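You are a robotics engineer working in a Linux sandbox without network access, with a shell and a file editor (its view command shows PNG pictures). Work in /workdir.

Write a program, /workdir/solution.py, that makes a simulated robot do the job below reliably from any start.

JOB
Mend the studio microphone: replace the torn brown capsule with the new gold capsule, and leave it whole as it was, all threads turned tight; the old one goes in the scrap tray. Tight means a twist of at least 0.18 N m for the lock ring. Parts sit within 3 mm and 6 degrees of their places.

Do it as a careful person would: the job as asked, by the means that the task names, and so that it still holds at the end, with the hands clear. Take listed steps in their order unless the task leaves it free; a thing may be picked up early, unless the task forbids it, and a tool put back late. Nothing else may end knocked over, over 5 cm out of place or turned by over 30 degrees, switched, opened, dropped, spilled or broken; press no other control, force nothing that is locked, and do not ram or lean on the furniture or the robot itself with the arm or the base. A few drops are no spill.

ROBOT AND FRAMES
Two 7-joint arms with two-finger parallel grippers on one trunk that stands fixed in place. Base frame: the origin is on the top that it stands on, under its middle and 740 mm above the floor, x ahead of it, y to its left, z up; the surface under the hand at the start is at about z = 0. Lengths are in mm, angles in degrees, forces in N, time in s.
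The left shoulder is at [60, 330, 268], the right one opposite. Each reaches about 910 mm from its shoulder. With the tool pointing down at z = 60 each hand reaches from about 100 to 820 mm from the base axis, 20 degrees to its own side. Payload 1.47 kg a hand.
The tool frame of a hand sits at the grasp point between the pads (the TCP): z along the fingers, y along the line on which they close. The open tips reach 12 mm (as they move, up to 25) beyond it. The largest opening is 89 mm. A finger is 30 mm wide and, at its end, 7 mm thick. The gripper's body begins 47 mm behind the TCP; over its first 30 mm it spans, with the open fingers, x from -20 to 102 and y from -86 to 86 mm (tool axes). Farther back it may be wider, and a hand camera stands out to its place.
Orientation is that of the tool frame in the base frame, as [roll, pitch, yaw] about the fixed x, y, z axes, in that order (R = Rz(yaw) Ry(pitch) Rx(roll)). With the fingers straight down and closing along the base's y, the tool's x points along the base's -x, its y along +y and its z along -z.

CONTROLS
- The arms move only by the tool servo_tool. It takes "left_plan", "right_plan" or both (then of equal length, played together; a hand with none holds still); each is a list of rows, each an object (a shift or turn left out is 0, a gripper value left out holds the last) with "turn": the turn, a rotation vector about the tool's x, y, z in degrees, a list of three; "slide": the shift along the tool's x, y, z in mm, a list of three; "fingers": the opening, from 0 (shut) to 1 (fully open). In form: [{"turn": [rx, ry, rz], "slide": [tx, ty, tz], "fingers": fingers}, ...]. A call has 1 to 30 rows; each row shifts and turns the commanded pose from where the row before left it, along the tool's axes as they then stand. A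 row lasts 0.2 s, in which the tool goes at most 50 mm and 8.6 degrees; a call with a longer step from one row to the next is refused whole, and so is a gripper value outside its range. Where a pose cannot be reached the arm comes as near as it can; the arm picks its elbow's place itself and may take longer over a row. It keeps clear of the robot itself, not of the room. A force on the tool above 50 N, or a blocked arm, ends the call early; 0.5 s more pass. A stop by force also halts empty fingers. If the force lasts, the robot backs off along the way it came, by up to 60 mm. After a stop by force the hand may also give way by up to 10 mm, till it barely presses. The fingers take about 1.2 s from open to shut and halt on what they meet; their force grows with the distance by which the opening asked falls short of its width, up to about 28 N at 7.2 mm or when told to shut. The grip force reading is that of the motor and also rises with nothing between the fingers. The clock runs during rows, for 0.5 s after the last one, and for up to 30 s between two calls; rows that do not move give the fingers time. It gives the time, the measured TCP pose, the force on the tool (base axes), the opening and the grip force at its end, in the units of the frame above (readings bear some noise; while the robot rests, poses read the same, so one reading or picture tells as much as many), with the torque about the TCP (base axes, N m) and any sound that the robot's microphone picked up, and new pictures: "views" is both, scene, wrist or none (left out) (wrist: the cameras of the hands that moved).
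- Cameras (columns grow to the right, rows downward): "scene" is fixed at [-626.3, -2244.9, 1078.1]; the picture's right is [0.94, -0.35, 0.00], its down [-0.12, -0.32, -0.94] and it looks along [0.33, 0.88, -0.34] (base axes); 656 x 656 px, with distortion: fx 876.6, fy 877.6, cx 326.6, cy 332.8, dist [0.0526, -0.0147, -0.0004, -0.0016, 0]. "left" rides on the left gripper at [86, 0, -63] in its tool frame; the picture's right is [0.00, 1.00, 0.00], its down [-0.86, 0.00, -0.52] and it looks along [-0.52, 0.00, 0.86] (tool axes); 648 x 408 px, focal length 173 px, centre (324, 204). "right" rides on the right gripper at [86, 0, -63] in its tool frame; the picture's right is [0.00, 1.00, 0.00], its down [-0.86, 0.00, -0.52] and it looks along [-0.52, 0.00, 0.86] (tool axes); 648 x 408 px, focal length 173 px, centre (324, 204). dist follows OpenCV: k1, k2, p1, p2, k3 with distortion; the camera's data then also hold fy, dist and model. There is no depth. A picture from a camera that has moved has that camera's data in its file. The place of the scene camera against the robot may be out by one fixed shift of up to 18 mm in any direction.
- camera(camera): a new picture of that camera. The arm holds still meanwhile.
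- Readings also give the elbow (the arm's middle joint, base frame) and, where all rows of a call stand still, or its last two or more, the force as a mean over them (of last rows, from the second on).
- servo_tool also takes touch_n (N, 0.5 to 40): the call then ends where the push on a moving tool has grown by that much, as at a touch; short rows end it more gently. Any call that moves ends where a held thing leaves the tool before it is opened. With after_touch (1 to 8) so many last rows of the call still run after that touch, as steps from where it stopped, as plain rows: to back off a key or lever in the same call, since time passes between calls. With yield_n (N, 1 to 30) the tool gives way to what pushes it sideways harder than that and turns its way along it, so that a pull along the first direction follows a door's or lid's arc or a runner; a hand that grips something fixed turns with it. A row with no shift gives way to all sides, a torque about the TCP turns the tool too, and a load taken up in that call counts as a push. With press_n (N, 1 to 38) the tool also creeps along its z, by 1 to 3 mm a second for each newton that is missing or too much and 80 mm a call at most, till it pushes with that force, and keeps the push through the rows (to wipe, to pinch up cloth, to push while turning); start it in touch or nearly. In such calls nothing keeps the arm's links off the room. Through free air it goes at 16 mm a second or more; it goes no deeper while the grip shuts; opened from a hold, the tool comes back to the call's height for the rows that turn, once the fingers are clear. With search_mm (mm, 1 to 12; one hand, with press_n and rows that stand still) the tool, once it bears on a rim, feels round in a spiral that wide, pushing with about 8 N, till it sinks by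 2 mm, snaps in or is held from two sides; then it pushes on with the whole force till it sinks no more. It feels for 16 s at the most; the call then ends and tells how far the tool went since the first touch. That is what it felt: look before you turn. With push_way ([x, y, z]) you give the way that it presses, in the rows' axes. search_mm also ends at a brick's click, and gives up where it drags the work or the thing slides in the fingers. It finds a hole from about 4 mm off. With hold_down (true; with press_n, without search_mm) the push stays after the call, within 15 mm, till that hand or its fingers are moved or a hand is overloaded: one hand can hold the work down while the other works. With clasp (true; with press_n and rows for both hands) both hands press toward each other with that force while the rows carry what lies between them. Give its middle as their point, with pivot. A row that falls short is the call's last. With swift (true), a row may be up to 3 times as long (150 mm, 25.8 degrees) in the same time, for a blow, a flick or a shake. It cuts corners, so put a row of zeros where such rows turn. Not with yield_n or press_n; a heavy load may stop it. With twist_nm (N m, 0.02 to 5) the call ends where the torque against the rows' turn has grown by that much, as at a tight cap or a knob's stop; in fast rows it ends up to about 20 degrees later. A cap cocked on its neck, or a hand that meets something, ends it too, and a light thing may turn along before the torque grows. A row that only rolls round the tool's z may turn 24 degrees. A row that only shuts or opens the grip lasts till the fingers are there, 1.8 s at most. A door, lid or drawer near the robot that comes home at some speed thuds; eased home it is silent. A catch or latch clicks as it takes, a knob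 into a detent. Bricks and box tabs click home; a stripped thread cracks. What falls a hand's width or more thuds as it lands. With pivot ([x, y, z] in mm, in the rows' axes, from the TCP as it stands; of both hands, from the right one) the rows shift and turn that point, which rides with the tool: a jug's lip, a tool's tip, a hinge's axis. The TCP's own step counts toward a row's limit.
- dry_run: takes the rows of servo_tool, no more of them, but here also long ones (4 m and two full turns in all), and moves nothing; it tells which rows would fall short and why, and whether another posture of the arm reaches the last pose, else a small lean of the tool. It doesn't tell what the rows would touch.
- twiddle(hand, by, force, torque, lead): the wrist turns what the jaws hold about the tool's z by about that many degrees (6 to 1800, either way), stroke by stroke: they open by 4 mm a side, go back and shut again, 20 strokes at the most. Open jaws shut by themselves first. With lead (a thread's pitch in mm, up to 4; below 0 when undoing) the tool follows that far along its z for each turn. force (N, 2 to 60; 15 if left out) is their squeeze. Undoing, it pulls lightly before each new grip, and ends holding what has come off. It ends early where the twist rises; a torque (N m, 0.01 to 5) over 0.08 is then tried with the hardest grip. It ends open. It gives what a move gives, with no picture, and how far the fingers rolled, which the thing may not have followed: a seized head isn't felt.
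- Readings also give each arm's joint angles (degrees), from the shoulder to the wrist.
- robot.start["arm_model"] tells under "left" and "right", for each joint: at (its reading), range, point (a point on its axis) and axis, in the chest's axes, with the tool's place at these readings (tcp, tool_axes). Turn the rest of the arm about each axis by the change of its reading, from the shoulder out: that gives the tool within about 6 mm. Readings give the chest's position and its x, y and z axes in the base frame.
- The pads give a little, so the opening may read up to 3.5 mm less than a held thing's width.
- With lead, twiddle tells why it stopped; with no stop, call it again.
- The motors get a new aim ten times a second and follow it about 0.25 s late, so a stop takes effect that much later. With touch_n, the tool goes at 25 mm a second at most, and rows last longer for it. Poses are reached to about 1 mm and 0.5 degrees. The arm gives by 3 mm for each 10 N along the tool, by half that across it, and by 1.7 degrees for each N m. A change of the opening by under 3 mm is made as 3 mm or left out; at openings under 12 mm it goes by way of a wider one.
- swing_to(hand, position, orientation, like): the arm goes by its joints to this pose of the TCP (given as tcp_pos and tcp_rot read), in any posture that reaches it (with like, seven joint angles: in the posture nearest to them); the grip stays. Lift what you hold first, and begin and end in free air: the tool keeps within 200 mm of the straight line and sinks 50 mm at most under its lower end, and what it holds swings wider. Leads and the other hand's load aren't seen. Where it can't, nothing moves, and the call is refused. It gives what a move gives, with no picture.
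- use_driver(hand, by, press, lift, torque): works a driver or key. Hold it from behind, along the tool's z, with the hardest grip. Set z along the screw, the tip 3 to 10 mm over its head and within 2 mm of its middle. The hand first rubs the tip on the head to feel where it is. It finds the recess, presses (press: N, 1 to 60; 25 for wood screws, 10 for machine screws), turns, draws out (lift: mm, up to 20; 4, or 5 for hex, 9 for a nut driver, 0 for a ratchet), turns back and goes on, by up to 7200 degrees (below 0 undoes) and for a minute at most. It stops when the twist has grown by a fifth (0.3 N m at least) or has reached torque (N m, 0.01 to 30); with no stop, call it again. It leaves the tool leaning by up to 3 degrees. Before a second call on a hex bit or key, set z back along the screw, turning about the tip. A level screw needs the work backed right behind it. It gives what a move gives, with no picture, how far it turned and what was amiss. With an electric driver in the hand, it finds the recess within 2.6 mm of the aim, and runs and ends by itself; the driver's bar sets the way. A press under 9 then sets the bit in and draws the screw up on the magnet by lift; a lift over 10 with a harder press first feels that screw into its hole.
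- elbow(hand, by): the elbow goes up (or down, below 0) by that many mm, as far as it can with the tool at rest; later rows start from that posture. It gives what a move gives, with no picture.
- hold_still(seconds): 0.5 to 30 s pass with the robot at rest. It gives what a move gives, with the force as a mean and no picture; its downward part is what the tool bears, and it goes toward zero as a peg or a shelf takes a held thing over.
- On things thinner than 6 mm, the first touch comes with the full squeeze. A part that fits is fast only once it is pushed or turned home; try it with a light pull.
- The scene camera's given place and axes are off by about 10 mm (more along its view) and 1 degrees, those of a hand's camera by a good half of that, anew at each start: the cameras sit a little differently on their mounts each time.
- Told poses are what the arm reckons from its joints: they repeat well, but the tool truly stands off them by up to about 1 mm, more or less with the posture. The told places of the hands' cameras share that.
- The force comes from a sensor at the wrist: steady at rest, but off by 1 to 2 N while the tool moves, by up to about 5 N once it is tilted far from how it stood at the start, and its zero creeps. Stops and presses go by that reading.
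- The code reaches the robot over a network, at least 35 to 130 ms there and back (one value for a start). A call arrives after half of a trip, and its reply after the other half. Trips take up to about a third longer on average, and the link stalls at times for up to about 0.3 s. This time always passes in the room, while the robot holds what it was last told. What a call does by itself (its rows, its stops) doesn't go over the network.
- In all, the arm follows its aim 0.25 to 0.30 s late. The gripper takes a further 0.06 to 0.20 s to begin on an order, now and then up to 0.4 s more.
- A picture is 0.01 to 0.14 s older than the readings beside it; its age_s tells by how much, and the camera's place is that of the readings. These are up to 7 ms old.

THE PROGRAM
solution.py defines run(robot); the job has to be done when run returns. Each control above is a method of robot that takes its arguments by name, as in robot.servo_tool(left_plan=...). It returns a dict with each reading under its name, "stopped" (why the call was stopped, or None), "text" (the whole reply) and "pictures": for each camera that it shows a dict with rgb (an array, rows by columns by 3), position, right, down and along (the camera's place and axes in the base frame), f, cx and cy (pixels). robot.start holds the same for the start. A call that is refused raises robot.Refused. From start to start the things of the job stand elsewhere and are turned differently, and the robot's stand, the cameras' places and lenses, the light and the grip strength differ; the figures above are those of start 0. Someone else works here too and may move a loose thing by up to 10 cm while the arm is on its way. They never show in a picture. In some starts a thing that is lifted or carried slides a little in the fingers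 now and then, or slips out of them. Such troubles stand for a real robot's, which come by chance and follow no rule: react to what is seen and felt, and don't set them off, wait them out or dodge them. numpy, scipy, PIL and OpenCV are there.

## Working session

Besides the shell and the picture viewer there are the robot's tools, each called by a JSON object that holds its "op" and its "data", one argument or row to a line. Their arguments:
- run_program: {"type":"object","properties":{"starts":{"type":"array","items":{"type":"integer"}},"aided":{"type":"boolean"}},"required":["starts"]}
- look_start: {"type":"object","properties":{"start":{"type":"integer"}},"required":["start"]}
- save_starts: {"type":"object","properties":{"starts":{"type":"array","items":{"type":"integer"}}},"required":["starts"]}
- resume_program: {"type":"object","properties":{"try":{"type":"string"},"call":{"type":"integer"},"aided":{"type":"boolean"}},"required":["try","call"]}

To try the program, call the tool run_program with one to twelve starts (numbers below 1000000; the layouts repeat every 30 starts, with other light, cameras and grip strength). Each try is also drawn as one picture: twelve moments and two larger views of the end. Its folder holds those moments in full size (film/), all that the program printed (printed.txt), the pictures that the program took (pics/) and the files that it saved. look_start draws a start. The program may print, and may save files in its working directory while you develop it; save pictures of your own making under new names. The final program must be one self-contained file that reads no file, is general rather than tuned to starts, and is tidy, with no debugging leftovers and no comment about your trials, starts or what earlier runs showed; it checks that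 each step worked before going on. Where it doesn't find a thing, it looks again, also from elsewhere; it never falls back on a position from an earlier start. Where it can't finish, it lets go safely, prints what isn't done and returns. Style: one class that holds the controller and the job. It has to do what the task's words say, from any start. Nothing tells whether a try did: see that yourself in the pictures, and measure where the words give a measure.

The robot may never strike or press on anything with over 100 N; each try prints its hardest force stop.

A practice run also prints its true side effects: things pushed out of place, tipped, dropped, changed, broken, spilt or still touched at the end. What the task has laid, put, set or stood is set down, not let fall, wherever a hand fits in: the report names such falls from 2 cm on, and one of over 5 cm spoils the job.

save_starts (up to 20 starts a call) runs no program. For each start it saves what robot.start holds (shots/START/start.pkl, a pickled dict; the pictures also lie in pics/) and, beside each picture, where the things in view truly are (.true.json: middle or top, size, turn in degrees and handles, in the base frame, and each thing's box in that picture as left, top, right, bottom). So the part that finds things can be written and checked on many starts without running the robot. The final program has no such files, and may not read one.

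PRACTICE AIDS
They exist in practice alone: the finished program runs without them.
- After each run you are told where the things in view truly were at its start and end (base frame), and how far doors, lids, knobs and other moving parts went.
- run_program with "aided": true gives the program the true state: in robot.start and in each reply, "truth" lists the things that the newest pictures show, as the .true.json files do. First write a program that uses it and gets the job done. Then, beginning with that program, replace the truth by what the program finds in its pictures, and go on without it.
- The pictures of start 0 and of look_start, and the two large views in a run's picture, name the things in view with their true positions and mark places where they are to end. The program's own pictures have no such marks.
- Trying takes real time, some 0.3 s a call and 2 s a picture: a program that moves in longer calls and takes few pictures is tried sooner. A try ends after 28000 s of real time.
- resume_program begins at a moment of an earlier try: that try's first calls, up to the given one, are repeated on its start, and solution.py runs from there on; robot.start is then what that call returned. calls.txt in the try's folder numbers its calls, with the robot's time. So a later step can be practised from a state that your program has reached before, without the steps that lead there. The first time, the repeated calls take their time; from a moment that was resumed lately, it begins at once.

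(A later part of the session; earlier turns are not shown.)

View /workdir/v/a.png

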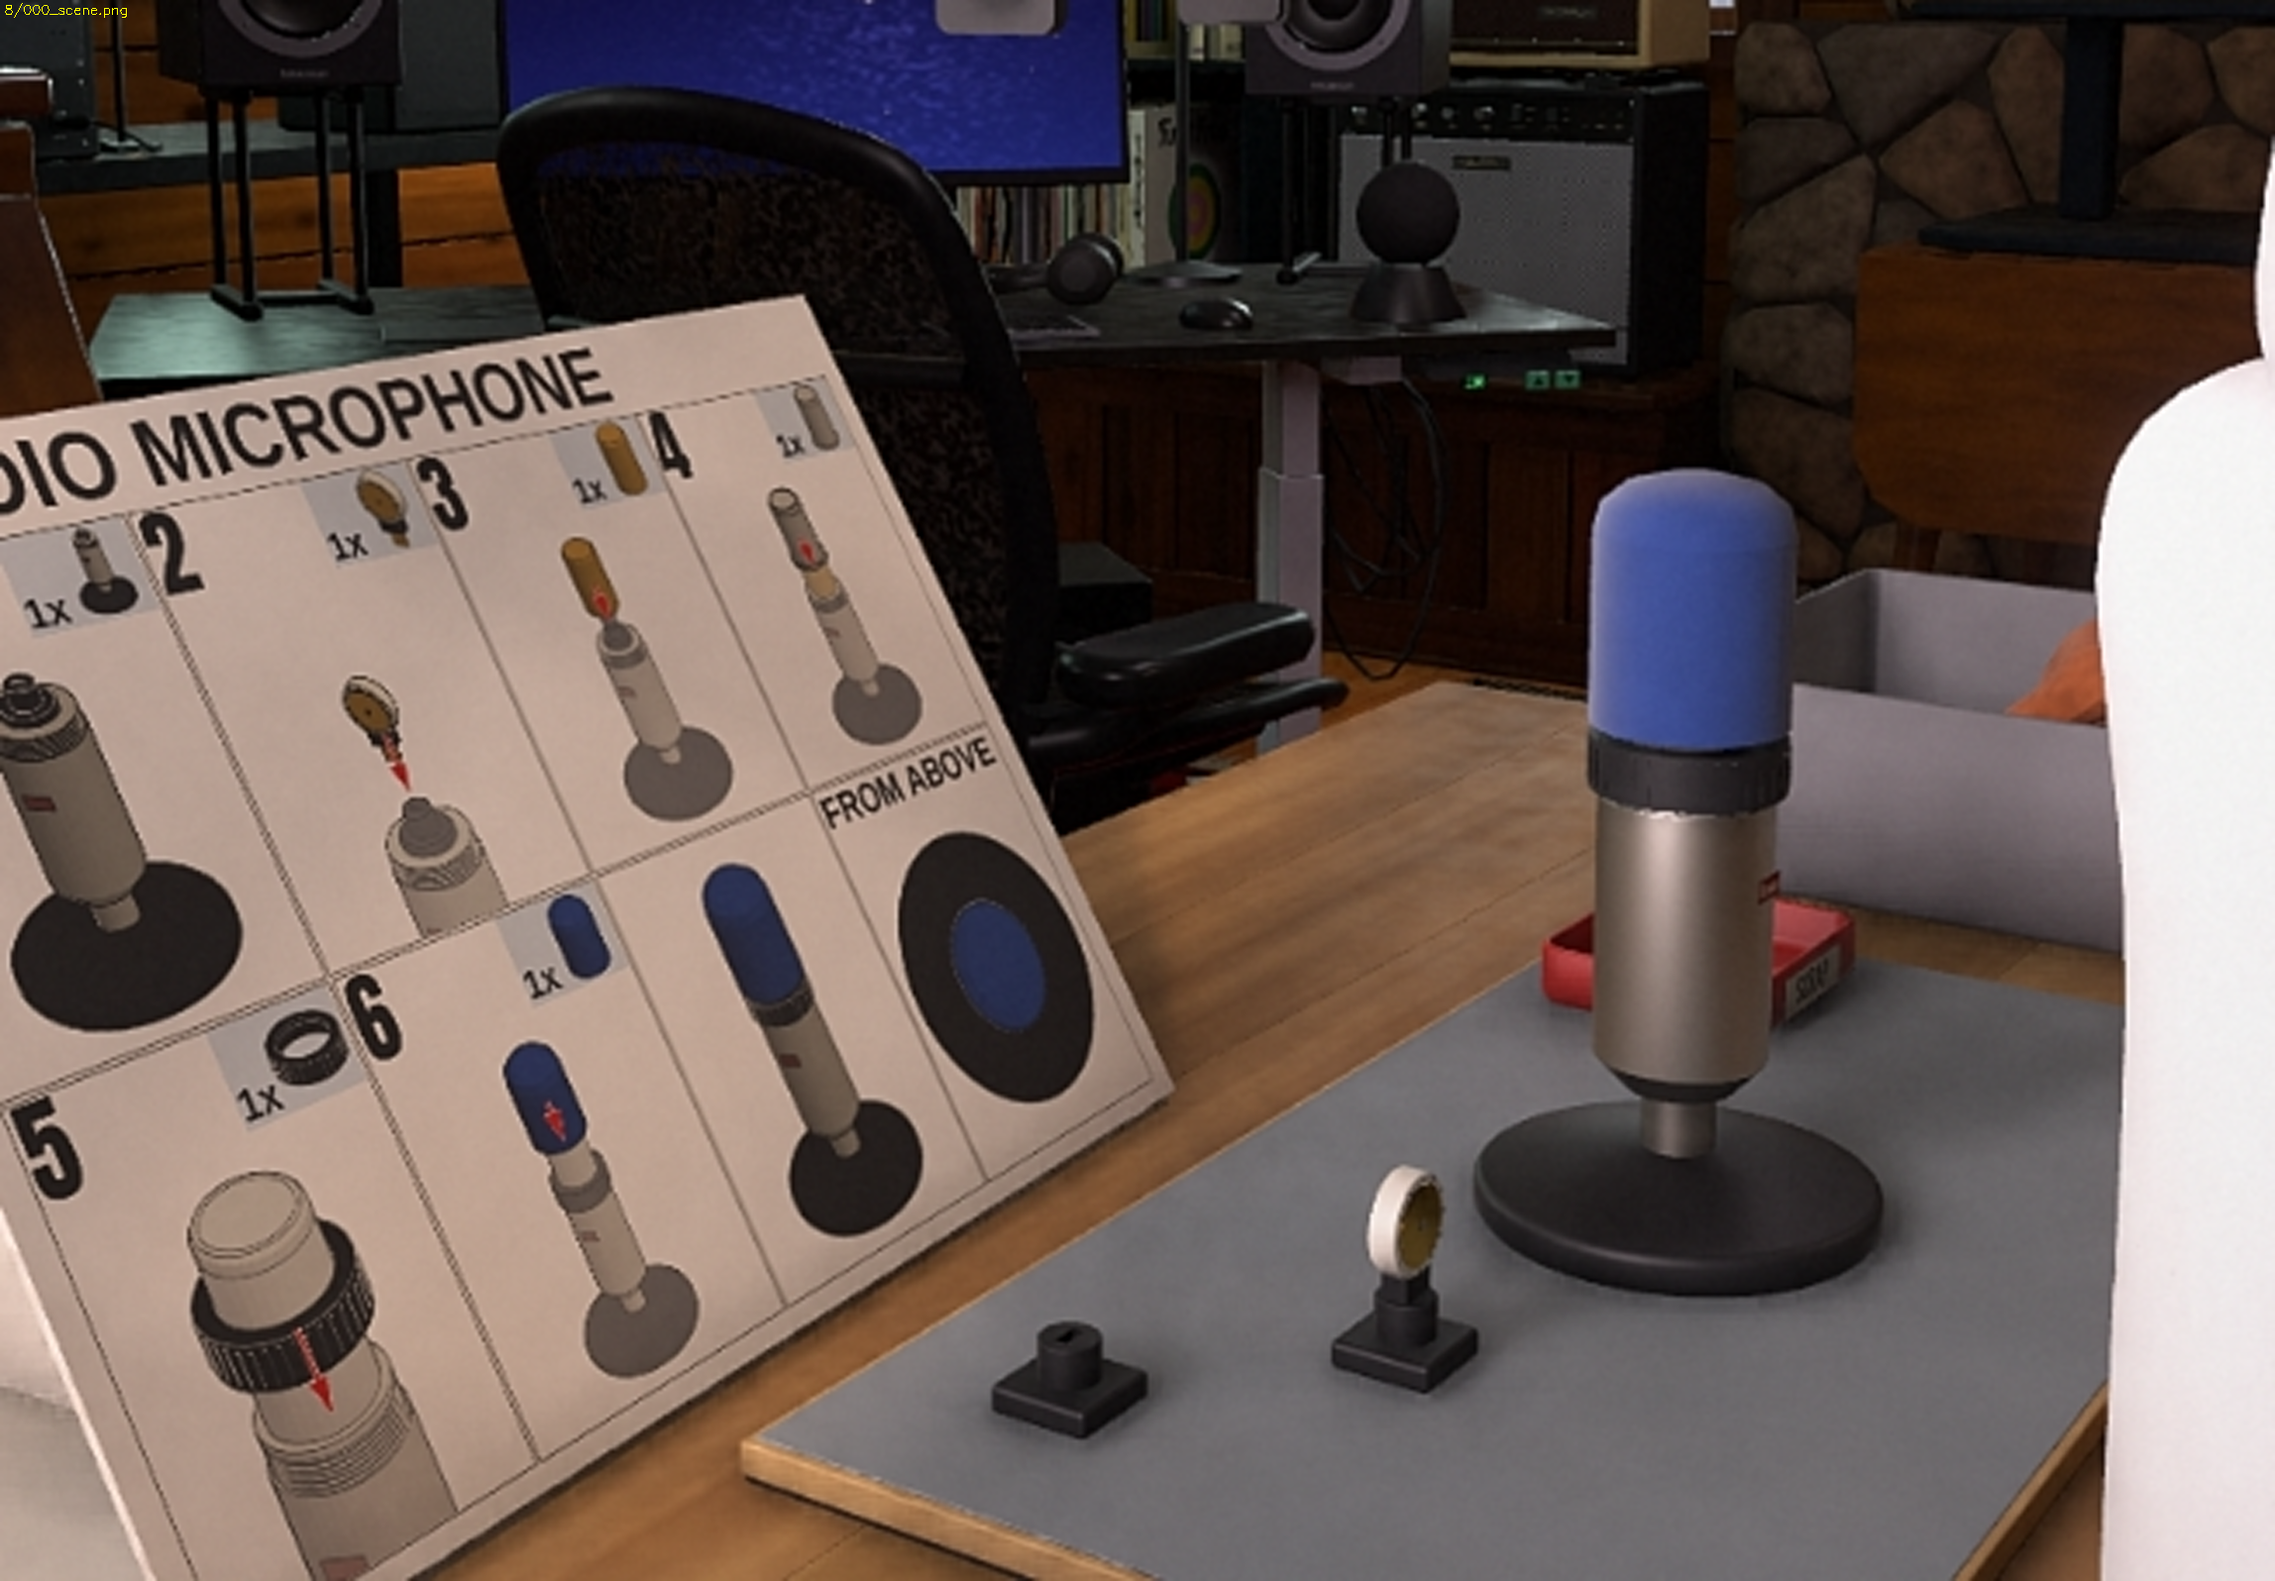

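View /workdir/v/b.png

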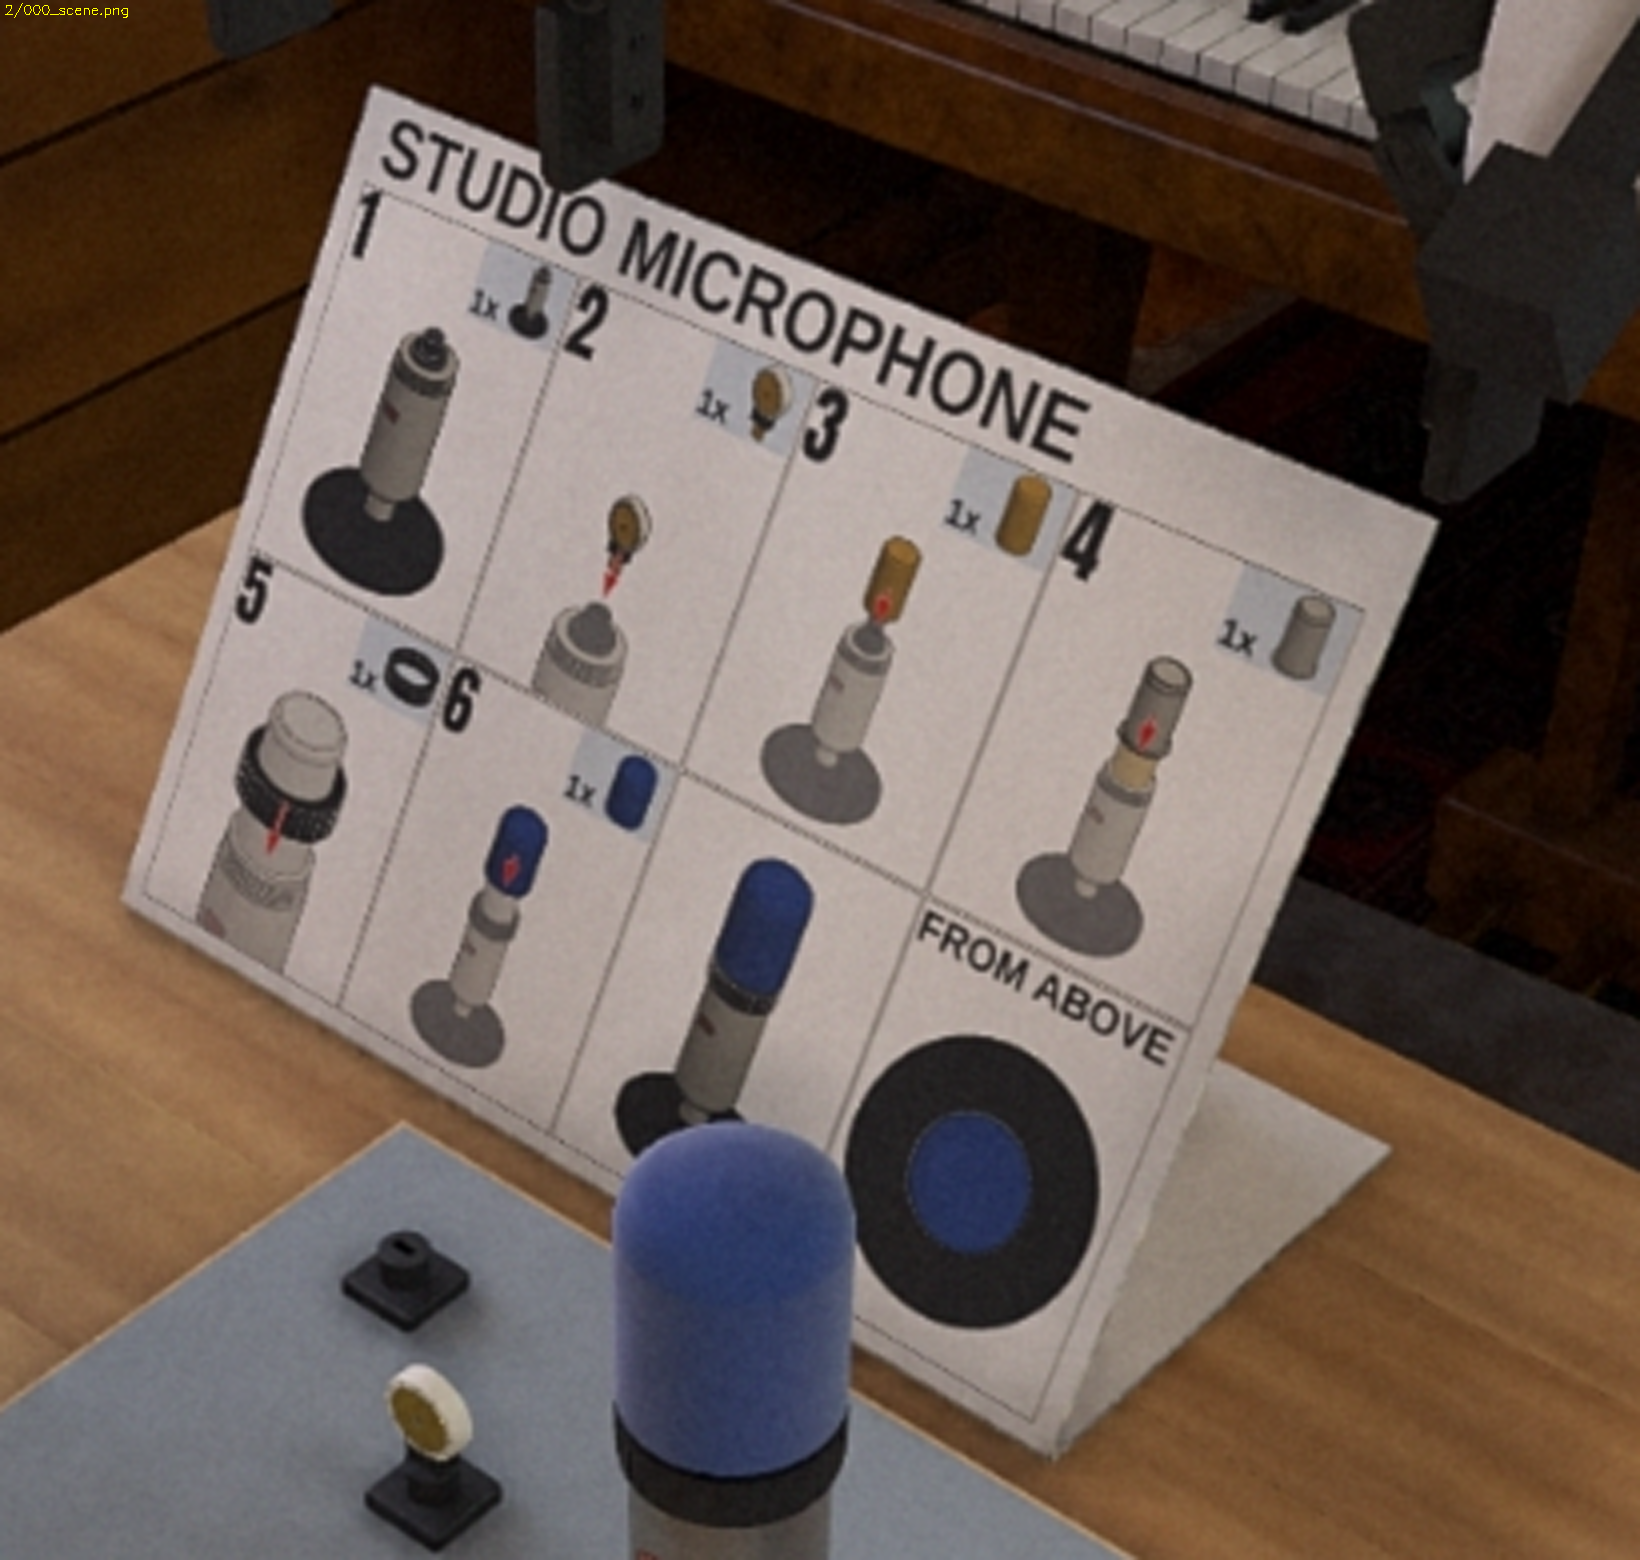

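View /workdir/v/c.png

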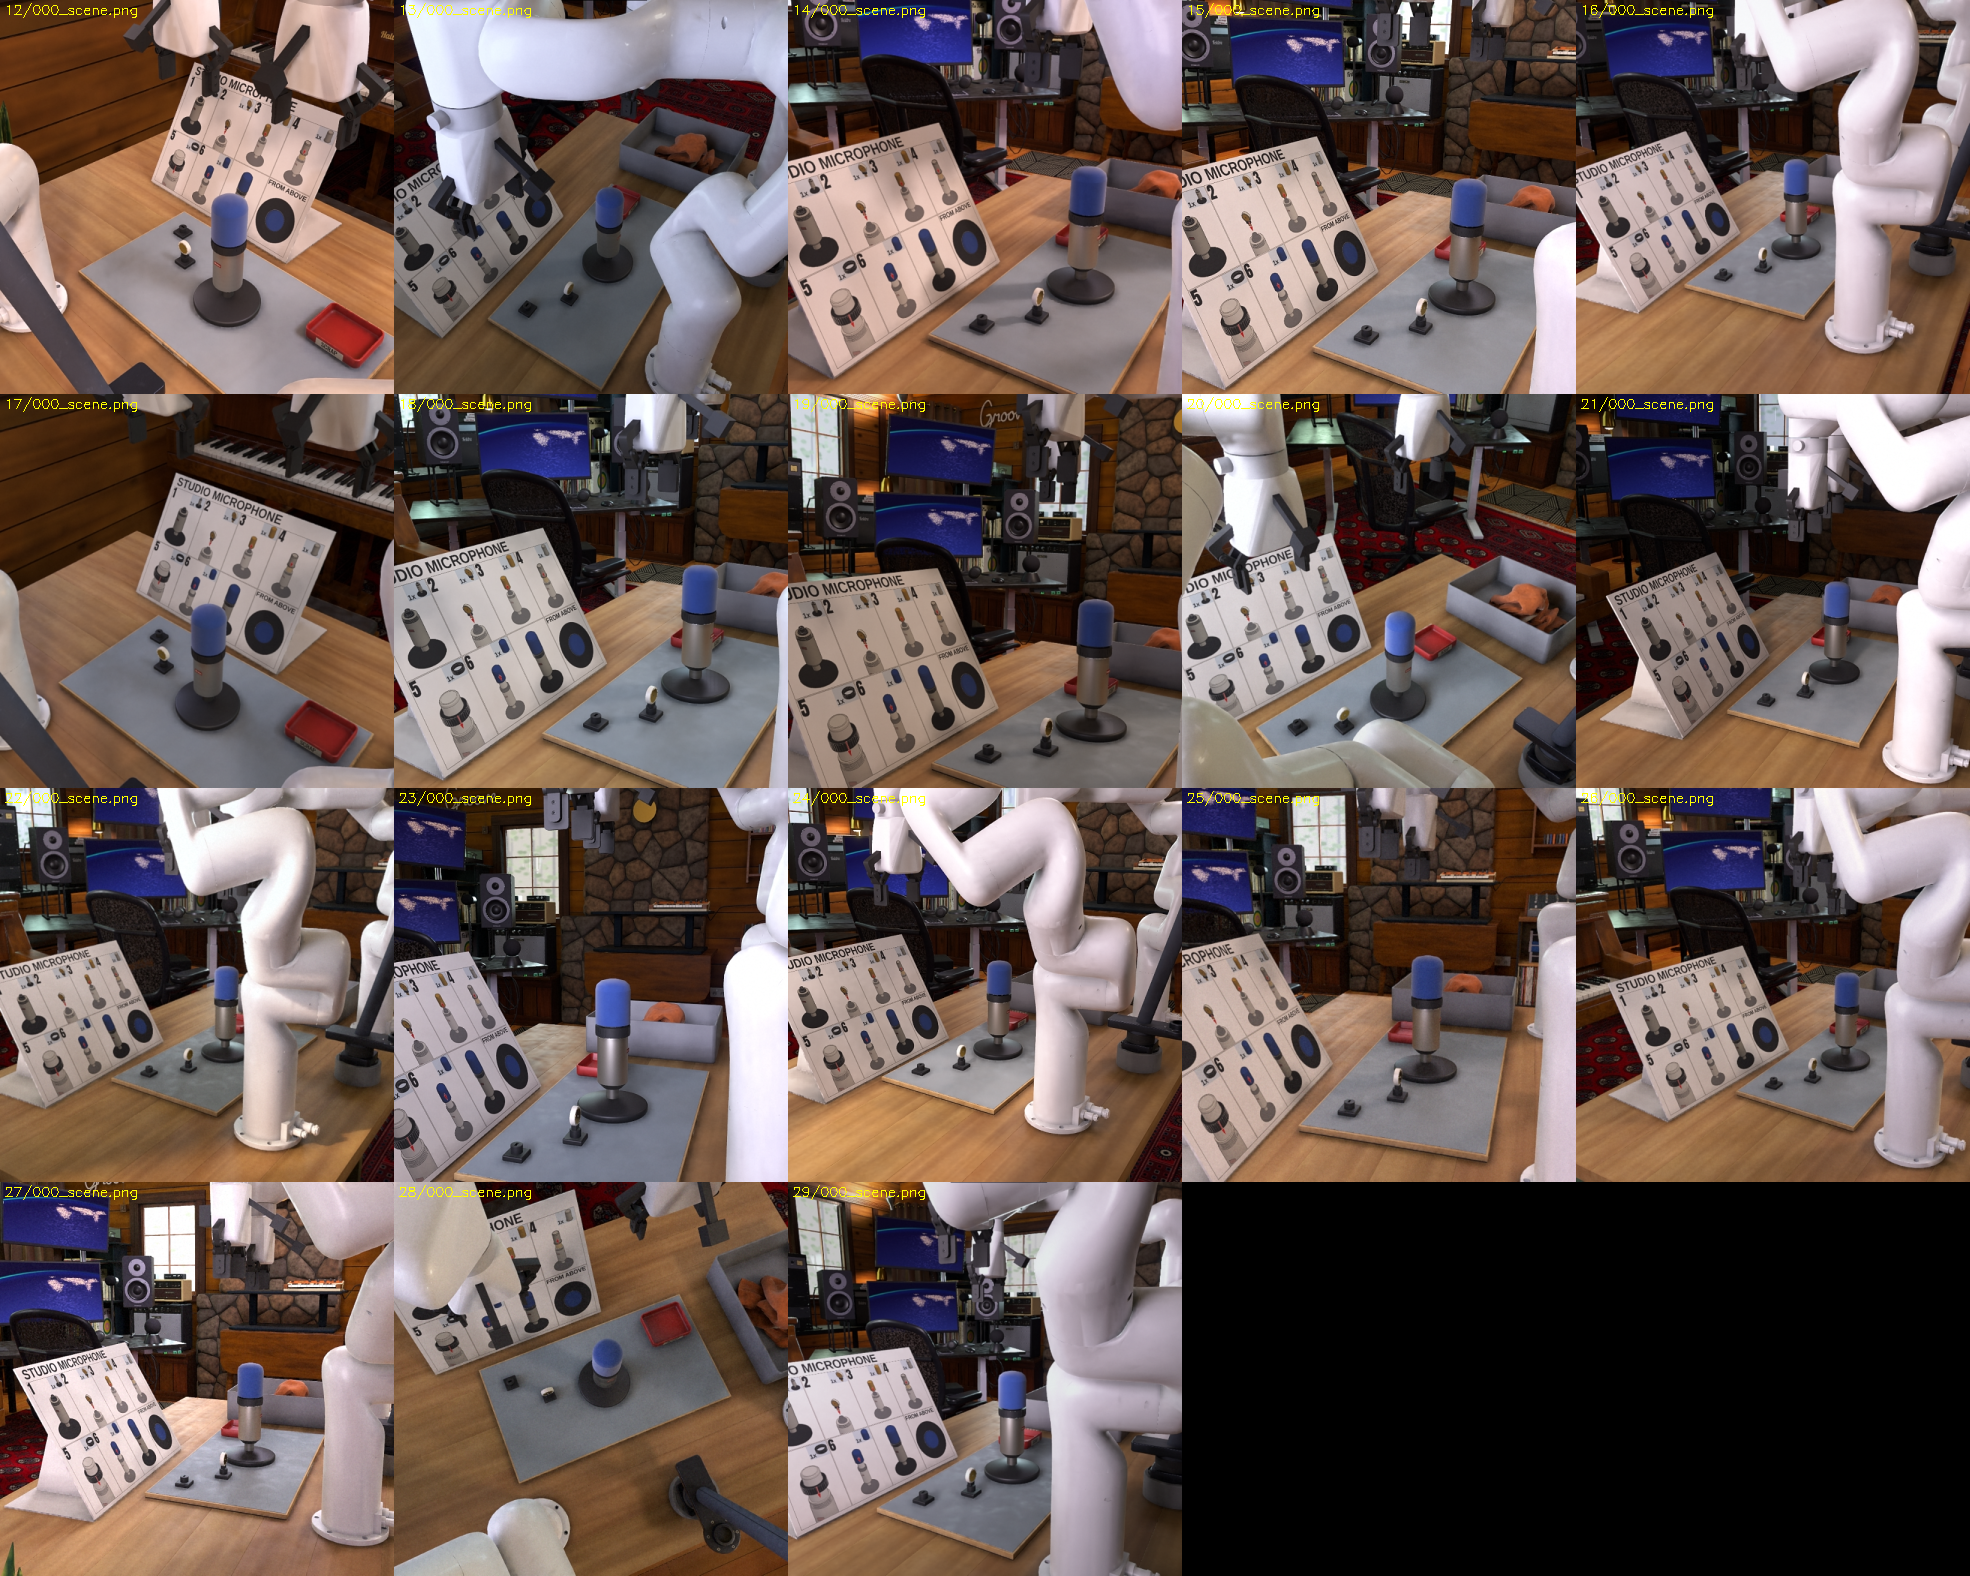

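```bash
cd /workdir; cat > cams.py <<'E'
import pickle,json,numpy as np
from scipy.spatial.transform import Rotation as Ro
np.set_printoptions(precision=2,suppress=True,linewidth=200)
for s in range(30):
    d=pickle.load(open(f'shots/{s}/start.pkl','rb'))
    o=f'{s:2d} '
    for h in ['left','right']:
        R=Ro.from_euler('xyz',d[h+'_tcp_rot'],degrees=True).as_matrix();p=np.array(d[h+'_tcp_pos'])
        c=d['pictures'][h]
        o+=f"{h[0]} {R.T@(c['position']-p)} {R.T@c['along']} {R.T@c['right']} f{c['f']} {c['cx']} {c['cy']} {c.get('dist')} {c['rgb'].shape[:2]} J{np.array(d[h+'_joint angles']).round(0)}\n   "
    print(o.rstrip())
E
python3 cams.py
```

```text
 0 l [ 86.4  -0.4 -63.7] [-0.52  0.    0.86] [ 0.  1. -0.] f173.0 324.0 204.0 None (408, 648) J[  71.  -45.  -37.  119.  -25.   98. -141.]
   r [ 86.7    0.15 -62.8 ] [-0.52  0.    0.86] [ 0.  1. -0.] f173.0 324.0 204.0 None (408, 648) J[  41.  -12.   -3.  102.   -1.   91. -142.]
 1 l [ 86.6   -0.29 -64.  ] [-0.52  0.    0.86] [-0.  1. -0.] f173.0 324.0 204.0 None (408, 648) J[  72.  -42.  -26.  112.  -18.  107. -134.]
   r [ 86.49   0.03 -62.85] [-0.52 -0.    0.86] [-0.  1. -0.] f173.0 324.0 204.0 None (408, 648) J[  36.   -4.    4.   86.    0.   98. -139.]
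 2 l [ 86.5    0.35 -64.  ] [-0.52 -0.    0.86] [0. 1. 0.] f173.0 324.0 204.0 None (408, 648) J[  70.  -31.  -26.  102.  -14.  106. -138.]
   r [ 85.6   0.3 -62.5] [-0.52 -0.    0.86] [0. 1. 0.] f173.0 324.0 204.0 None (408, 648) J[  38.  -10.   -1.   92.   -0.   98. -143.]
 3 l [ 86.1   0.2 -63.8] [-0.52 -0.    0.86] [0. 1. 0.] f173.0 324.0 204.0 None (408, 648) J[  84.  -39.  -44.  111.  -26.   99. -136.]
   r [ 85.6   -0.05 -62.8 ] [-0.52  0.    0.86] [0. 1. 0.] f173.0 324.0 204.0 None (408, 648) J[  43.  -14.    5.  104.    1.   90. -132.]
 4 l [ 86.2   -0.36 -63.8 ] [-0.52  0.    0.86] [-0.  1. -0.] f173.0 324.0 204.0 None (408, 648) J[  83.  -41.  -41.  108.  -26.  103. -137.]
   r [ 86.8   0.  -62.3] [-0.52  0.    0.86] [-0.  1. -0.] f173.0 324.0 204.0 None (408, 648) J[  43.  -16.    5.  110.    1.   86. -132.]
 5 l [ 86.4   0.6 -63.8] [-0.52 -0.    0.86] [-0.  1. -0.] f173.0 324.0 204.0 None (408, 648) J[-55. -32.  26. 115.  13.  94. 148.]
   r [ 85.59  -0.2  -62.55] [-0.52 -0.    0.86] [-0.  1. -0.] f173.0 324.0 204.0 None (408, 648) J[  50.   -1.    5.   82.    0.   99. -125.]
 6 l [ 85.4   -0.19 -63.8 ] [-0.52 -0.    0.86] [0. 1. 0.] f173.0 324.0 204.0 None (408, 648) J[  67.  -40.  -35.  114.  -22.  100. -145.]
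   r [ 86.4   -0.51 -62.6 ] [-0.52  0.    0.86] [ 0.  1. -0.] f173.0 324.0 204.0 None (408, 648) J[  42.  -11.   -4.   97.   -1.   94. -142.]
 7 l [ 86.8  -0.4 -63.8] [-0.52  0.    0.86] [ 0.  1. -0.] f173.0 324.0 204.0 None (408, 648) J[  66.  -41.  -25.  118.  -17.  100. -136.]
   r [ 86.3    0.55 -62.8 ] [-0.52 -0.    0.86] [-0.  1.  0.] f173.0 324.0 204.0 None (408, 648) J[  43.  -11.   -6.   92.   -1.  100. -143.]
 8 l [ 85.99   0.5  -63.95] [-0.52 -0.    0.86] [-0.  1.  0.] f173.0 324.0 204.0 None (408, 648) J[  70.  -47.  -36.  120.  -26.  100. -141.]
   r [ 85.7   -0.45 -62.7 ] [-0.52  0.    0.86] [0. 1. 0.] f173.0 324.0 204.0 None (408, 648) J[  50.  -15.  -12.  102.   -3.   92. -141.]
 9 l [ 86.22  -0.67 -63.8 ] [-0.52  0.    0.86] [-0.  1. -0.] f173.0 324.0 204.0 None (408, 648) J[  78.  -44.  -29.  110.  -21.  109. -130.]
   r [ 86.41  -0.   -62.75] [-0.52 -0.    0.86] [-0.  1. -0.] f173.0 324.0 204.0 None (408, 648) J[  45.  -14.    3.  101.    1.   93. -132.]
10 l [ 85.8    0.29 -63.8 ] [-0.52 -0.    0.86] [-0.  1.  0.] f173.0 324.0 204.0 None (408, 648) J[  76.  -33.  -32.  117.  -17.   91. -133.]
   r [ 85.69  -0.3  -62.85] [-0.52 -0.    0.86] [-0.  1.  0.] f173.0 324.0 204.0 None (408, 648) J[  66.  -23.  -25.  100.  -10.  101. -139.]
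11 l [ 87.19  -0.6  -63.55] [-0.52  0.    0.86] [ 0.  1. -0.] f173.0 324.0 204.0 None (408, 648) J[  65.  -36.  -25.  117.  -15.   96. -137.]
   r [ 86.5   0.1 -62.8] [-0.52  0.    0.86] [ 0.  1. -0.] f173.0 324.0 204.0 None (408, 648) J[  47.  -14.   -9.  101.   -2.   93. -142.]
12 l [ 85.8    0.26 -64.  ] [-0.52  0.    0.86] [ 0.  1. -0.] f173.0 324.0 204.0 None (408, 648) J[  55.  -35.  -19.  120.  -11.   94. -142.]
   r [ 86.3   -0.66 -62.6 ] [-0.52  0.    0.86] [ 0.  1. -0.] f173.0 324.0 204.0 None (408, 648) J[  44.  -16.    4.  105.    1.   91. -133.]
13 l [ 86.6   0.3 -64. ] [-0.52  0.    0.85] [0. 1. 0.] f173.0 324.0 204.0 None (408, 648) J[-47. -33.  17. 119.   9.  92. 148.]
   r [ 85.8    0.45 -62.4 ] [-0.52 -0.    0.85] [0. 1. 0.] f173.0 324.0 204.0 None (408, 648) J[  51.   -3.    5.   97.    0.   87. -124.]
14 l [ 85.8   0.6 -64.2] [-0.52 -0.    0.86] [0. 1. 0.] f173.0 324.0 204.0 None (408, 648) J[  74.  -52.  -27.  121.  -22.  106. -130.]
   r [ 85.9  -0.3 -62.3] [-0.52  0.    0.86] [ 0.  1. -0.] f173.0 324.0 204.0 None (408, 648) J[  44.  -16.    4.  104.    1.   92. -133.]
15 l [ 85.8  -0.2 -63.8] [-0.52  0.    0.86] [0. 1. 0.] f173.0 324.0 204.0 None (408, 648) J[  47.  -11.   -9.   90.   -2.  101. -142.]
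   r [ 86.41  -0.46 -62.65] [-0.52  0.    0.86] [0. 1. 0.] f173.0 324.0 204.0 None (408, 648) J[  66.  -30.  -25.  107.  -12.  100. -138.]
16 l [ 86.5    0.36 -63.7 ] [-0.52  0.    0.86] [ 0.  1. -0.] f173.0 324.0 204.0 None (408, 648) J[  73.  -39.  -28.  112.  -18.  103. -134.]
   r [ 86.4   0.6 -62.9] [-0.52  0.    0.86] [-0.  1. -0.] f173.0 324.0 204.0 None (408, 648) J[  43.  -11.   -6.   90.   -1.  101. -143.]
17 l [ 86.6    0.31 -64.1 ] [-0.52  0.    0.86] [0. 1. 0.] f173.0 324.0 204.0 None (408, 648) J[  88.  -37.  -34.  100.  -22.  111. -128.]
   r [ 85.7   0.4 -62.2] [-0.52 -0.    0.86] [0. 1. 0.] f173.0 324.0 204.0 None (408, 648) J[  36.   -2.    5.   80.    0.  102. -139.]
18 l [ 86.19   0.23 -63.75] [-0.52  0.    0.86] [ 0.  1. -0.] f173.0 324.0 204.0 None (408, 648) J[  55.  -37.  -20.  123.  -12.   92. -142.]
   r [ 85.6   0.1 -62.5] [-0.52  0.    0.86] [ 0.  1. -0.] f173.0 324.0 204.0 None (408, 648) J[  34.   -9.    4.   91.    1.   98. -143.]
19 l [ 86.68   0.12 -63.9 ] [-0.52 -0.    0.86] [-0.  1.  0.] f173.0 324.0 204.0 None (408, 648) J[  55.  -32.  -18.  110.  -10.  100. -143.]
   r [ 86.09   0.1  -62.85] [-0.52 -0.    0.86] [-0.  1. -0.] f173.0 324.0 204.0 None (408, 648) J[  28.    1.    4.   85.   -0.   94. -147.]
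20 l [ 85.9   -0.54 -63.7 ] [-0.52 -0.    0.86] [-0.  1.  0.] f173.0 324.0 204.0 None (408, 648) J[  82.  -55.  -38.  117.  -32.  108. -134.]
   r [ 86.59   0.   -62.95] [-0.52 -0.    0.86] [0. 1. 0.] f173.0 324.0 204.0 None (408, 648) J[  36.   -4.    4.   85.    0.   99. -139.]
21 l [ 86.3   -0.36 -63.8 ] [-0.52  0.    0.85] [0. 1. 0.] f173.0 324.0 204.0 None (408, 648) J[  67.  -39.  -27.  123.  -16.   92. -136.]
   r [ 86.6   -0.25 -62.5 ] [-0.52  0.    0.86] [0. 1. 0.] f173.0 324.0 204.0 None (408, 648) J[  44.  -13.   -6.  107.   -1.   86. -141.]
22 l [ 86.2  -0.1 -63.9] [-0.52 -0.    0.86] [-0.  1.  0.] f173.0 324.0 204.0 None (408, 648) J[  68.  -43.  -23.  106.  -17.  113. -136.]
   r [ 86.71   0.29 -62.65] [-0.52  0.    0.86] [0. 1. 0.] f173.0 324.0 204.0 None (408, 648) J[  39.  -12.   -1.  102.   -0.   90. -142.]
23 l [ 87.9    0.41 -63.  ] [-0.52 -0.    0.86] [0. 1. 0.] f173.0 324.0 204.0 None (408, 648) J[  69.  -36.  -26.  106.  -15.  107. -137.]
   r [ 85.8   -0.21 -62.8 ] [-0.52  0.    0.86] [0. 1. 0.] f173.0 324.0 204.0 None (408, 648) J[  37.   -9.   -0.   86.   -0.  103. -143.]
24 l [ 86.    0.6 -64. ] [-0.52  0.    0.86] [-0.  1. -0.] f173.0 324.0 204.0 None (408, 648) J[  77.  -46.  -48.  109.  -33.  103. -149.]
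   r [ 85.8  -0.3 -62.5] [-0.52  0.    0.86] [-0.  1. -0.] f173.0 324.0 204.0 None (408, 648) J[  43.  -15.    5.  105.    1.   90. -132.]
25 l [ 86.5    0.05 -63.8 ] [-0.52  0.    0.86] [ 0.  1. -0.] f173.0 324.0 204.0 None (408, 648) J[  75.  -31.  -31.  110.  -15.   98. -134.]
   r [ 86.    0.3 -62.7] [-0.52  0.    0.86] [-0.  1. -0.] f173.0 324.0 204.0 None (408, 648) J[  58.  -24.  -20.  113.   -8.   89. -140.]
26 l [ 86.3   -0.35 -63.9 ] [-0.52  0.    0.86] [ 0.  1. -0.] f173.0 324.0 204.0 None (408, 648) J[  69.  -38.  -25.  105.  -16.  109. -137.]
   r [ 86.7    0.41 -62.9 ] [-0.52  0.    0.85] [-0.  1. -0.] f173.0 324.0 204.0 None (408, 648) J[  36.  -10.    3.  105.    1.   85. -141.]
27 l [ 86.21   0.26 -63.95] [-0.52  0.    0.85] [0. 1. 0.] f173.0 324.0 204.0 None (408, 648) J[  69.  -45.  -25.  114.  -18.  107. -134.]
   r [ 85.69   0.15 -62.65] [-0.52 -0.    0.86] [0. 1. 0.] f173.0 324.0 204.0 None (408, 648) J[  41.  -13.    7.  101.    2.   92. -132.]
28 l [ 86.6  -0.4 -63.9] [-0.52  0.    0.86] [0. 1. 0.] f173.0 324.0 204.0 None (408, 648) J[  84.  -42.  -44.  113.  -28.   98. -136.]
   r [ 86.59   0.13 -62.75] [-0.52 -0.    0.86] [0. 1. 0.] f173.0 324.0 204.0 None (408, 648) J[  37.   -2.    4.   81.    0.  101. -139.]
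29 l [ 86.01  -0.1  -63.75] [-0.52  0.    0.85] [-0.  1. -0.] f173.0 324.0 204.0 None (408, 648) J[  77.  -46.  -28.  110.  -21.  111. -130.]
   r [ 86.4   -0.25 -63.  ] [-0.52  0.    0.86] [ 0.  1. -0.] f173.0 324.0 204.0 None (408, 648) J[  29.   -0.    4.   91.    0.   89. -148.]
```

```bash
cd /workdir; mkdir -p dev; cat > dev/base.py <<'E'
import numpy as np, cv2, pickle, json, time
from scipy.spatial.transform import Rotation as Ro
np.set_printoptions(precision=2,suppress=True,linewidth=200)
DOWN=np.diag([-1.,1.,-1.])
def Rz(a): return Ro.from_euler('z',a,degrees=True).as_matrix()
def Ry(a): return Ro.from_euler('y',a,degrees=True).as_matrix()
def Rx(a): return Ro.from_euler('x',a,degrees=True).as_matrix()
class B:
    def __init__(s,robot):
        s.r=robot; s.last=robot.start; s.shots=[]; s.n=0
    def pose(s,h):
        return np.array(s.last[h+'_tcp_pos'],float),Ro.from_euler('xyz',s.last[h+'_tcp_rot'],degrees=True).as_matrix()
    def log(s,tag,h):
        l=s.last
        print(f"{tag} t={l['clock']} {h} p={l[h+'_tcp_pos']} r={l[h+'_tcp_rot']} F={l[h+'_ft_force']} M={l[h+'_moment']} w={l[h+'_gripper_width']} g={l[h+'_grasp_force']} J={l[h+'_joint angles']} stop={l['stopped']}")
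        extra=[x for x in l['text'].split('\n') if not any(x.startswith(k) for k in ('clock','left_','right_','chest'))]
        if extra: print('    |',' | '.join(extra))
    def call(s,name,h,tag='',**k):
        s.last=getattr(s.r,name)(**k); s.log(name+' '+tag,h); return s.last
    def rows(s,h,rows,tag='',**k):
        return s.call('servo_tool',h,tag,**{h+'_plan':rows},**k)
    def plan(s,h,p,R=None,step=40,turn=8,fingers=None):
        p0,R0=s.pose(h); R=R0 if R is None else R; p=np.array(p,float)
        rv=Ro.from_matrix(R0.T@R).as_rotvec(degrees=True)
        n=max(1,int(np.ceil(max(np.linalg.norm(p-p0)/step,np.linalg.norm(rv)/turn))))
        rows=[];Rc=R0
        for i in range(n):
            row={'turn':list(map(float,rv/n)),'slide':list(map(float,Rc.T@(p-p0)/n))}
            if fingers is not None: row['fingers']=fingers
            rows.append(row);Rc=Rc@Ro.from_rotvec(rv/n,degrees=True).as_matrix()
        return rows
    def go(s,h,p,R=None,step=40,turn=8,fingers=None,tag='',**k):
        rows=s.plan(h,p,R,step,turn,fingers)
        for i in range(0,len(rows),30):
            r=s.rows(h,rows[i:i+30],tag or f'go{np.array(p)}',**k)
            if r['stopped']: break
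        return r
    def grip(s,h,w,n=1):
        return s.rows(h,[{'fingers':float(np.clip(w/89.,0,1))}]*n,f'grip{w}')
    def snap(s,cam,h=None):
        r=s.r.camera(camera=cam); 
        s.shots.append({'cam':cam,'pic':r['pictures'][cam],'last':{k:v for k,v in s.last.items() if k!='pictures'},'r':{k:v for k,v in r.items() if k!='pictures'}})
        if 'truth' in r: s.truth(r)
        return r
    def truth(s,r):
        t=r['truth']
        if isinstance(t,dict): t=t.get('things',t)
        for x in t:
            if isinstance(x,dict) and x.get('name') not in('microphone leaflet','microphone board','mic scrap','scrap tray'):
                print('     T',x['name'],x.get('centre'),x.get('size'),x.get('yaw'),x.get('tilt'),x.get('foot_top_z'))
    def save(s): pickle.dump(s.shots,open('shots.pkl','wb'))
E
cat > dev/e1.py <<'E'
def run(robot):
    b=B(robot); h='right'
    print(robot.start.get('truth'))
    try:
        b.go('left',[300,400,380],DOWN)
        b.go(h,[305,80,330],DOWN)
        r=b.snap(h); print(r.keys(), r['text'])
        for w in (70,58,44,28,8,0,89):
            b.grip(h,w); b.snap(h)
        b.go(h,[305,80,250],DOWN); b.snap(h)
        b.go(h,[305,80,205],DOWN,step=15,touch_n=6); b.snap(h); b.snap('scene')
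        b.grip(h,52); b.snap(h)
        for i in range(4):
            b.rows(h,[{'slide':[0,0,-2]}]*3,'lift')
        b.snap('scene')
        b.go(h,[305,80,290],DOWN,step=15); b.snap(h); b.snap('scene')
        b.go(h,[225,-60,290],DOWN)
        b.go(h,[225,-60,75],DOWN)
        b.go(h,[225,-60,45],DOWN,step=3,touch_n=3); b.snap(h)
        b.grip(h,89)
        b.go(h,[225,-60,290],DOWN)
        b.go(h,[305,80,260],DOWN); b.snap(h); b.snap('scene')
    finally: b.save()
E
cat dev/base.py dev/e1.py > solution.py
```

```text
(no output)
```

{"op": "run_program", "data": {
  "starts": [8],
  "aided": true
}}

```text
start 8: the program ran to its end; ended at 40 s after 41 calls; force stops 0; side effects: none; picture: runs/003_start8/film.png
truly, at the start (base frame, mm): head basket middle [305.0, 80.0, 185.0], turned -90.0 degrees; windscreen middle [305.0, 80.0, 199.0], turned -90.0 degrees; new gold capsule middle [325.0, 210.0, 44.0], turned -90.0 degrees; lock ring middle [305.0, 80.0, 151.0], turned -90.0 degrees; mic scrap top [380.0, -110.0, 16.0], turned -90.0 degrees; microphone leaflet middle [577.0, 280.0, 133.0], turned -87.0 degrees; studio microphone middle [305.0, 80.0, 90.0], turned -90.0 degrees; scrap tray middle [380.0, -110.0, 23.0], turned -90.0 degrees; microphone board middle [305.0, 80.0, 16.0], turned -90.0 degrees
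truly, at the end (base frame, mm): head basket middle [306.0, 78.0, 185.0], turned -91.0 degrees; windscreen middle [226.0, -60.0, 49.0], turned -89.0 degrees; new gold capsule middle [325.0, 210.0, 44.0], turned -90.0 degrees; lock ring middle [306.0, 79.0, 151.0], turned -90.0 degrees; mic scrap top [380.0, -110.0, 16.0], turned -90.0 degrees; studio microphone middle [306.0, 79.0, 90.0], turned -90.0 degrees; microphone board middle [305.0, 80.0, 16.0], turned -90.0 degrees; scrap tray middle [380.0, -110.0, 23.0], turned -90.0 degrees; microphone leaflet middle [577.0, 280.0, 133.0], turned -87.0 degrees
asked; the commanded pose now lies on the row's line, as far along as the tool got
    | right joints allow a turn about the tool's z of: [340.0, -60.0] | stopped in row 6 (right hand): the force on the tool changed by as much as was asked; the commanded pose now lies on the row's line, as far along as the tool got
     T head basket [306.0, 78.0, 185.0] [49.0, 49.0, 66.0] -91.0 0 [152.0, 218.0]
     T windscreen [226.0, -60.0, 49.0] [58.0, 58.0, 73.0] -89.0 0 [13.0, 86.0]
     T new gold capsule [325.0, 210.0, 44.0] [28.0, 8.0, 43.0] -90.0 0 [22.0, 65.0]
     T lock ring [306.0, 79.0, 151.0] [58.0, 58.0, 16.0] -90.0 0 [143.0, 159.0]
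     T studio microphone [306.0, 79.0, 90.0] [120.0, 120.0, 156.0] -90.0 0 [12.0, 168.0]
     T orange t-shirt [306.0, -385.0, 36.0] None None None None
     T shirt basket [315.0, -388.0, 45.0] [310.0, 250.0, 90.0] 0.0 0 [0.0, 90.0]
servo_tool grip89 t=36.0 right p=[226.1, -61.1, 64.0] r=[179.9, 0.2, -179.9] F=[-0.1, 0.1, 0.0] M=[-0.01, -0.02, 0.0] w=88.8 g=0.2 J=[58.4, -10.6, 0.0, 159.9, -0.3, 30.4, -121.4] stop=None
    | right joints allow a turn about the tool's z of: [340.0, -60.0]
servo_tool go[225 -60 290] t=37.8 right p=[224.0, -61.4, 289.3] r=[179.8, 0.1, 179.5] F=[-0.3, 0.1, 0.1] M=[-0.01, -0.04, -0.01] w=88.8 g=0.1 J=[58.2, -32.5, 0.2, 136.5, 0.2, 75.8, -121.1] stop=None
    | right joints allow a turn about the tool's z of: [350.0, -120.0]
servo_tool go[305  80 260] t=39.4 right p=[304.4, 81.7, 259.7] r=[-179.7, -0.3, -179.9] F=[-0.3, -0.1, 0.0] M=[0.02, -0.05, 0.0] w=88.8 g=0.1 J=[57.9, 1.0, 1.4, 110.4, 0.1, 69.0, -120.8] stop=None
    | right joints allow a turn about the tool's z of: [290.0, -50.0]
     T head basket [306.0, 78.0, 185.0] [49.0, 49.0, 66.0] -91.0 0 [152.0, 218.0]
     T windscreen [226.0, -60.0, 49.0] [58.0, 58.0, 73.0] -89.0 0 [12.0, 85.0]
     T new gold capsule [325.0, 210.0, 44.0] [28.0, 8.0, 43.0] -90.0 0 [22.0, 65.0]
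     T lock ring [306.0, 79.0, 151.0] [58.0, 58.0, 16.0] -90.0 0 [143.0, 159.0]
     T studio microphone [306.0, 79.0, 90.0] [120.0, 120.0, 156.0] -90.0 0 [12.0, 168.0]
     T head basket [306.0, 78.0, 185.0] [49.0, 49.0, 66.0] -91.0 0 [152.0, 218.0]
     T windscreen [226.0, -60.0, 49.0] [58.0, 58.0, 73.0] -89.0 0 [12.0, 85.0]
     T new gold capsule [325.0, 210.0, 44.0] [28.0, 8.0, 43.0] -90.0 0 [22.0, 65.0]
     T lock ring [306.0, 79.0, 151.0] [58.0, 58.0, 16.0] -90.0 0 [143.0, 159.0]
     T studio microphone [306.0, 79.0, 90.0] [120.0, 120.0, 156.0] -90.0 0 [12.0, 168.0]
```

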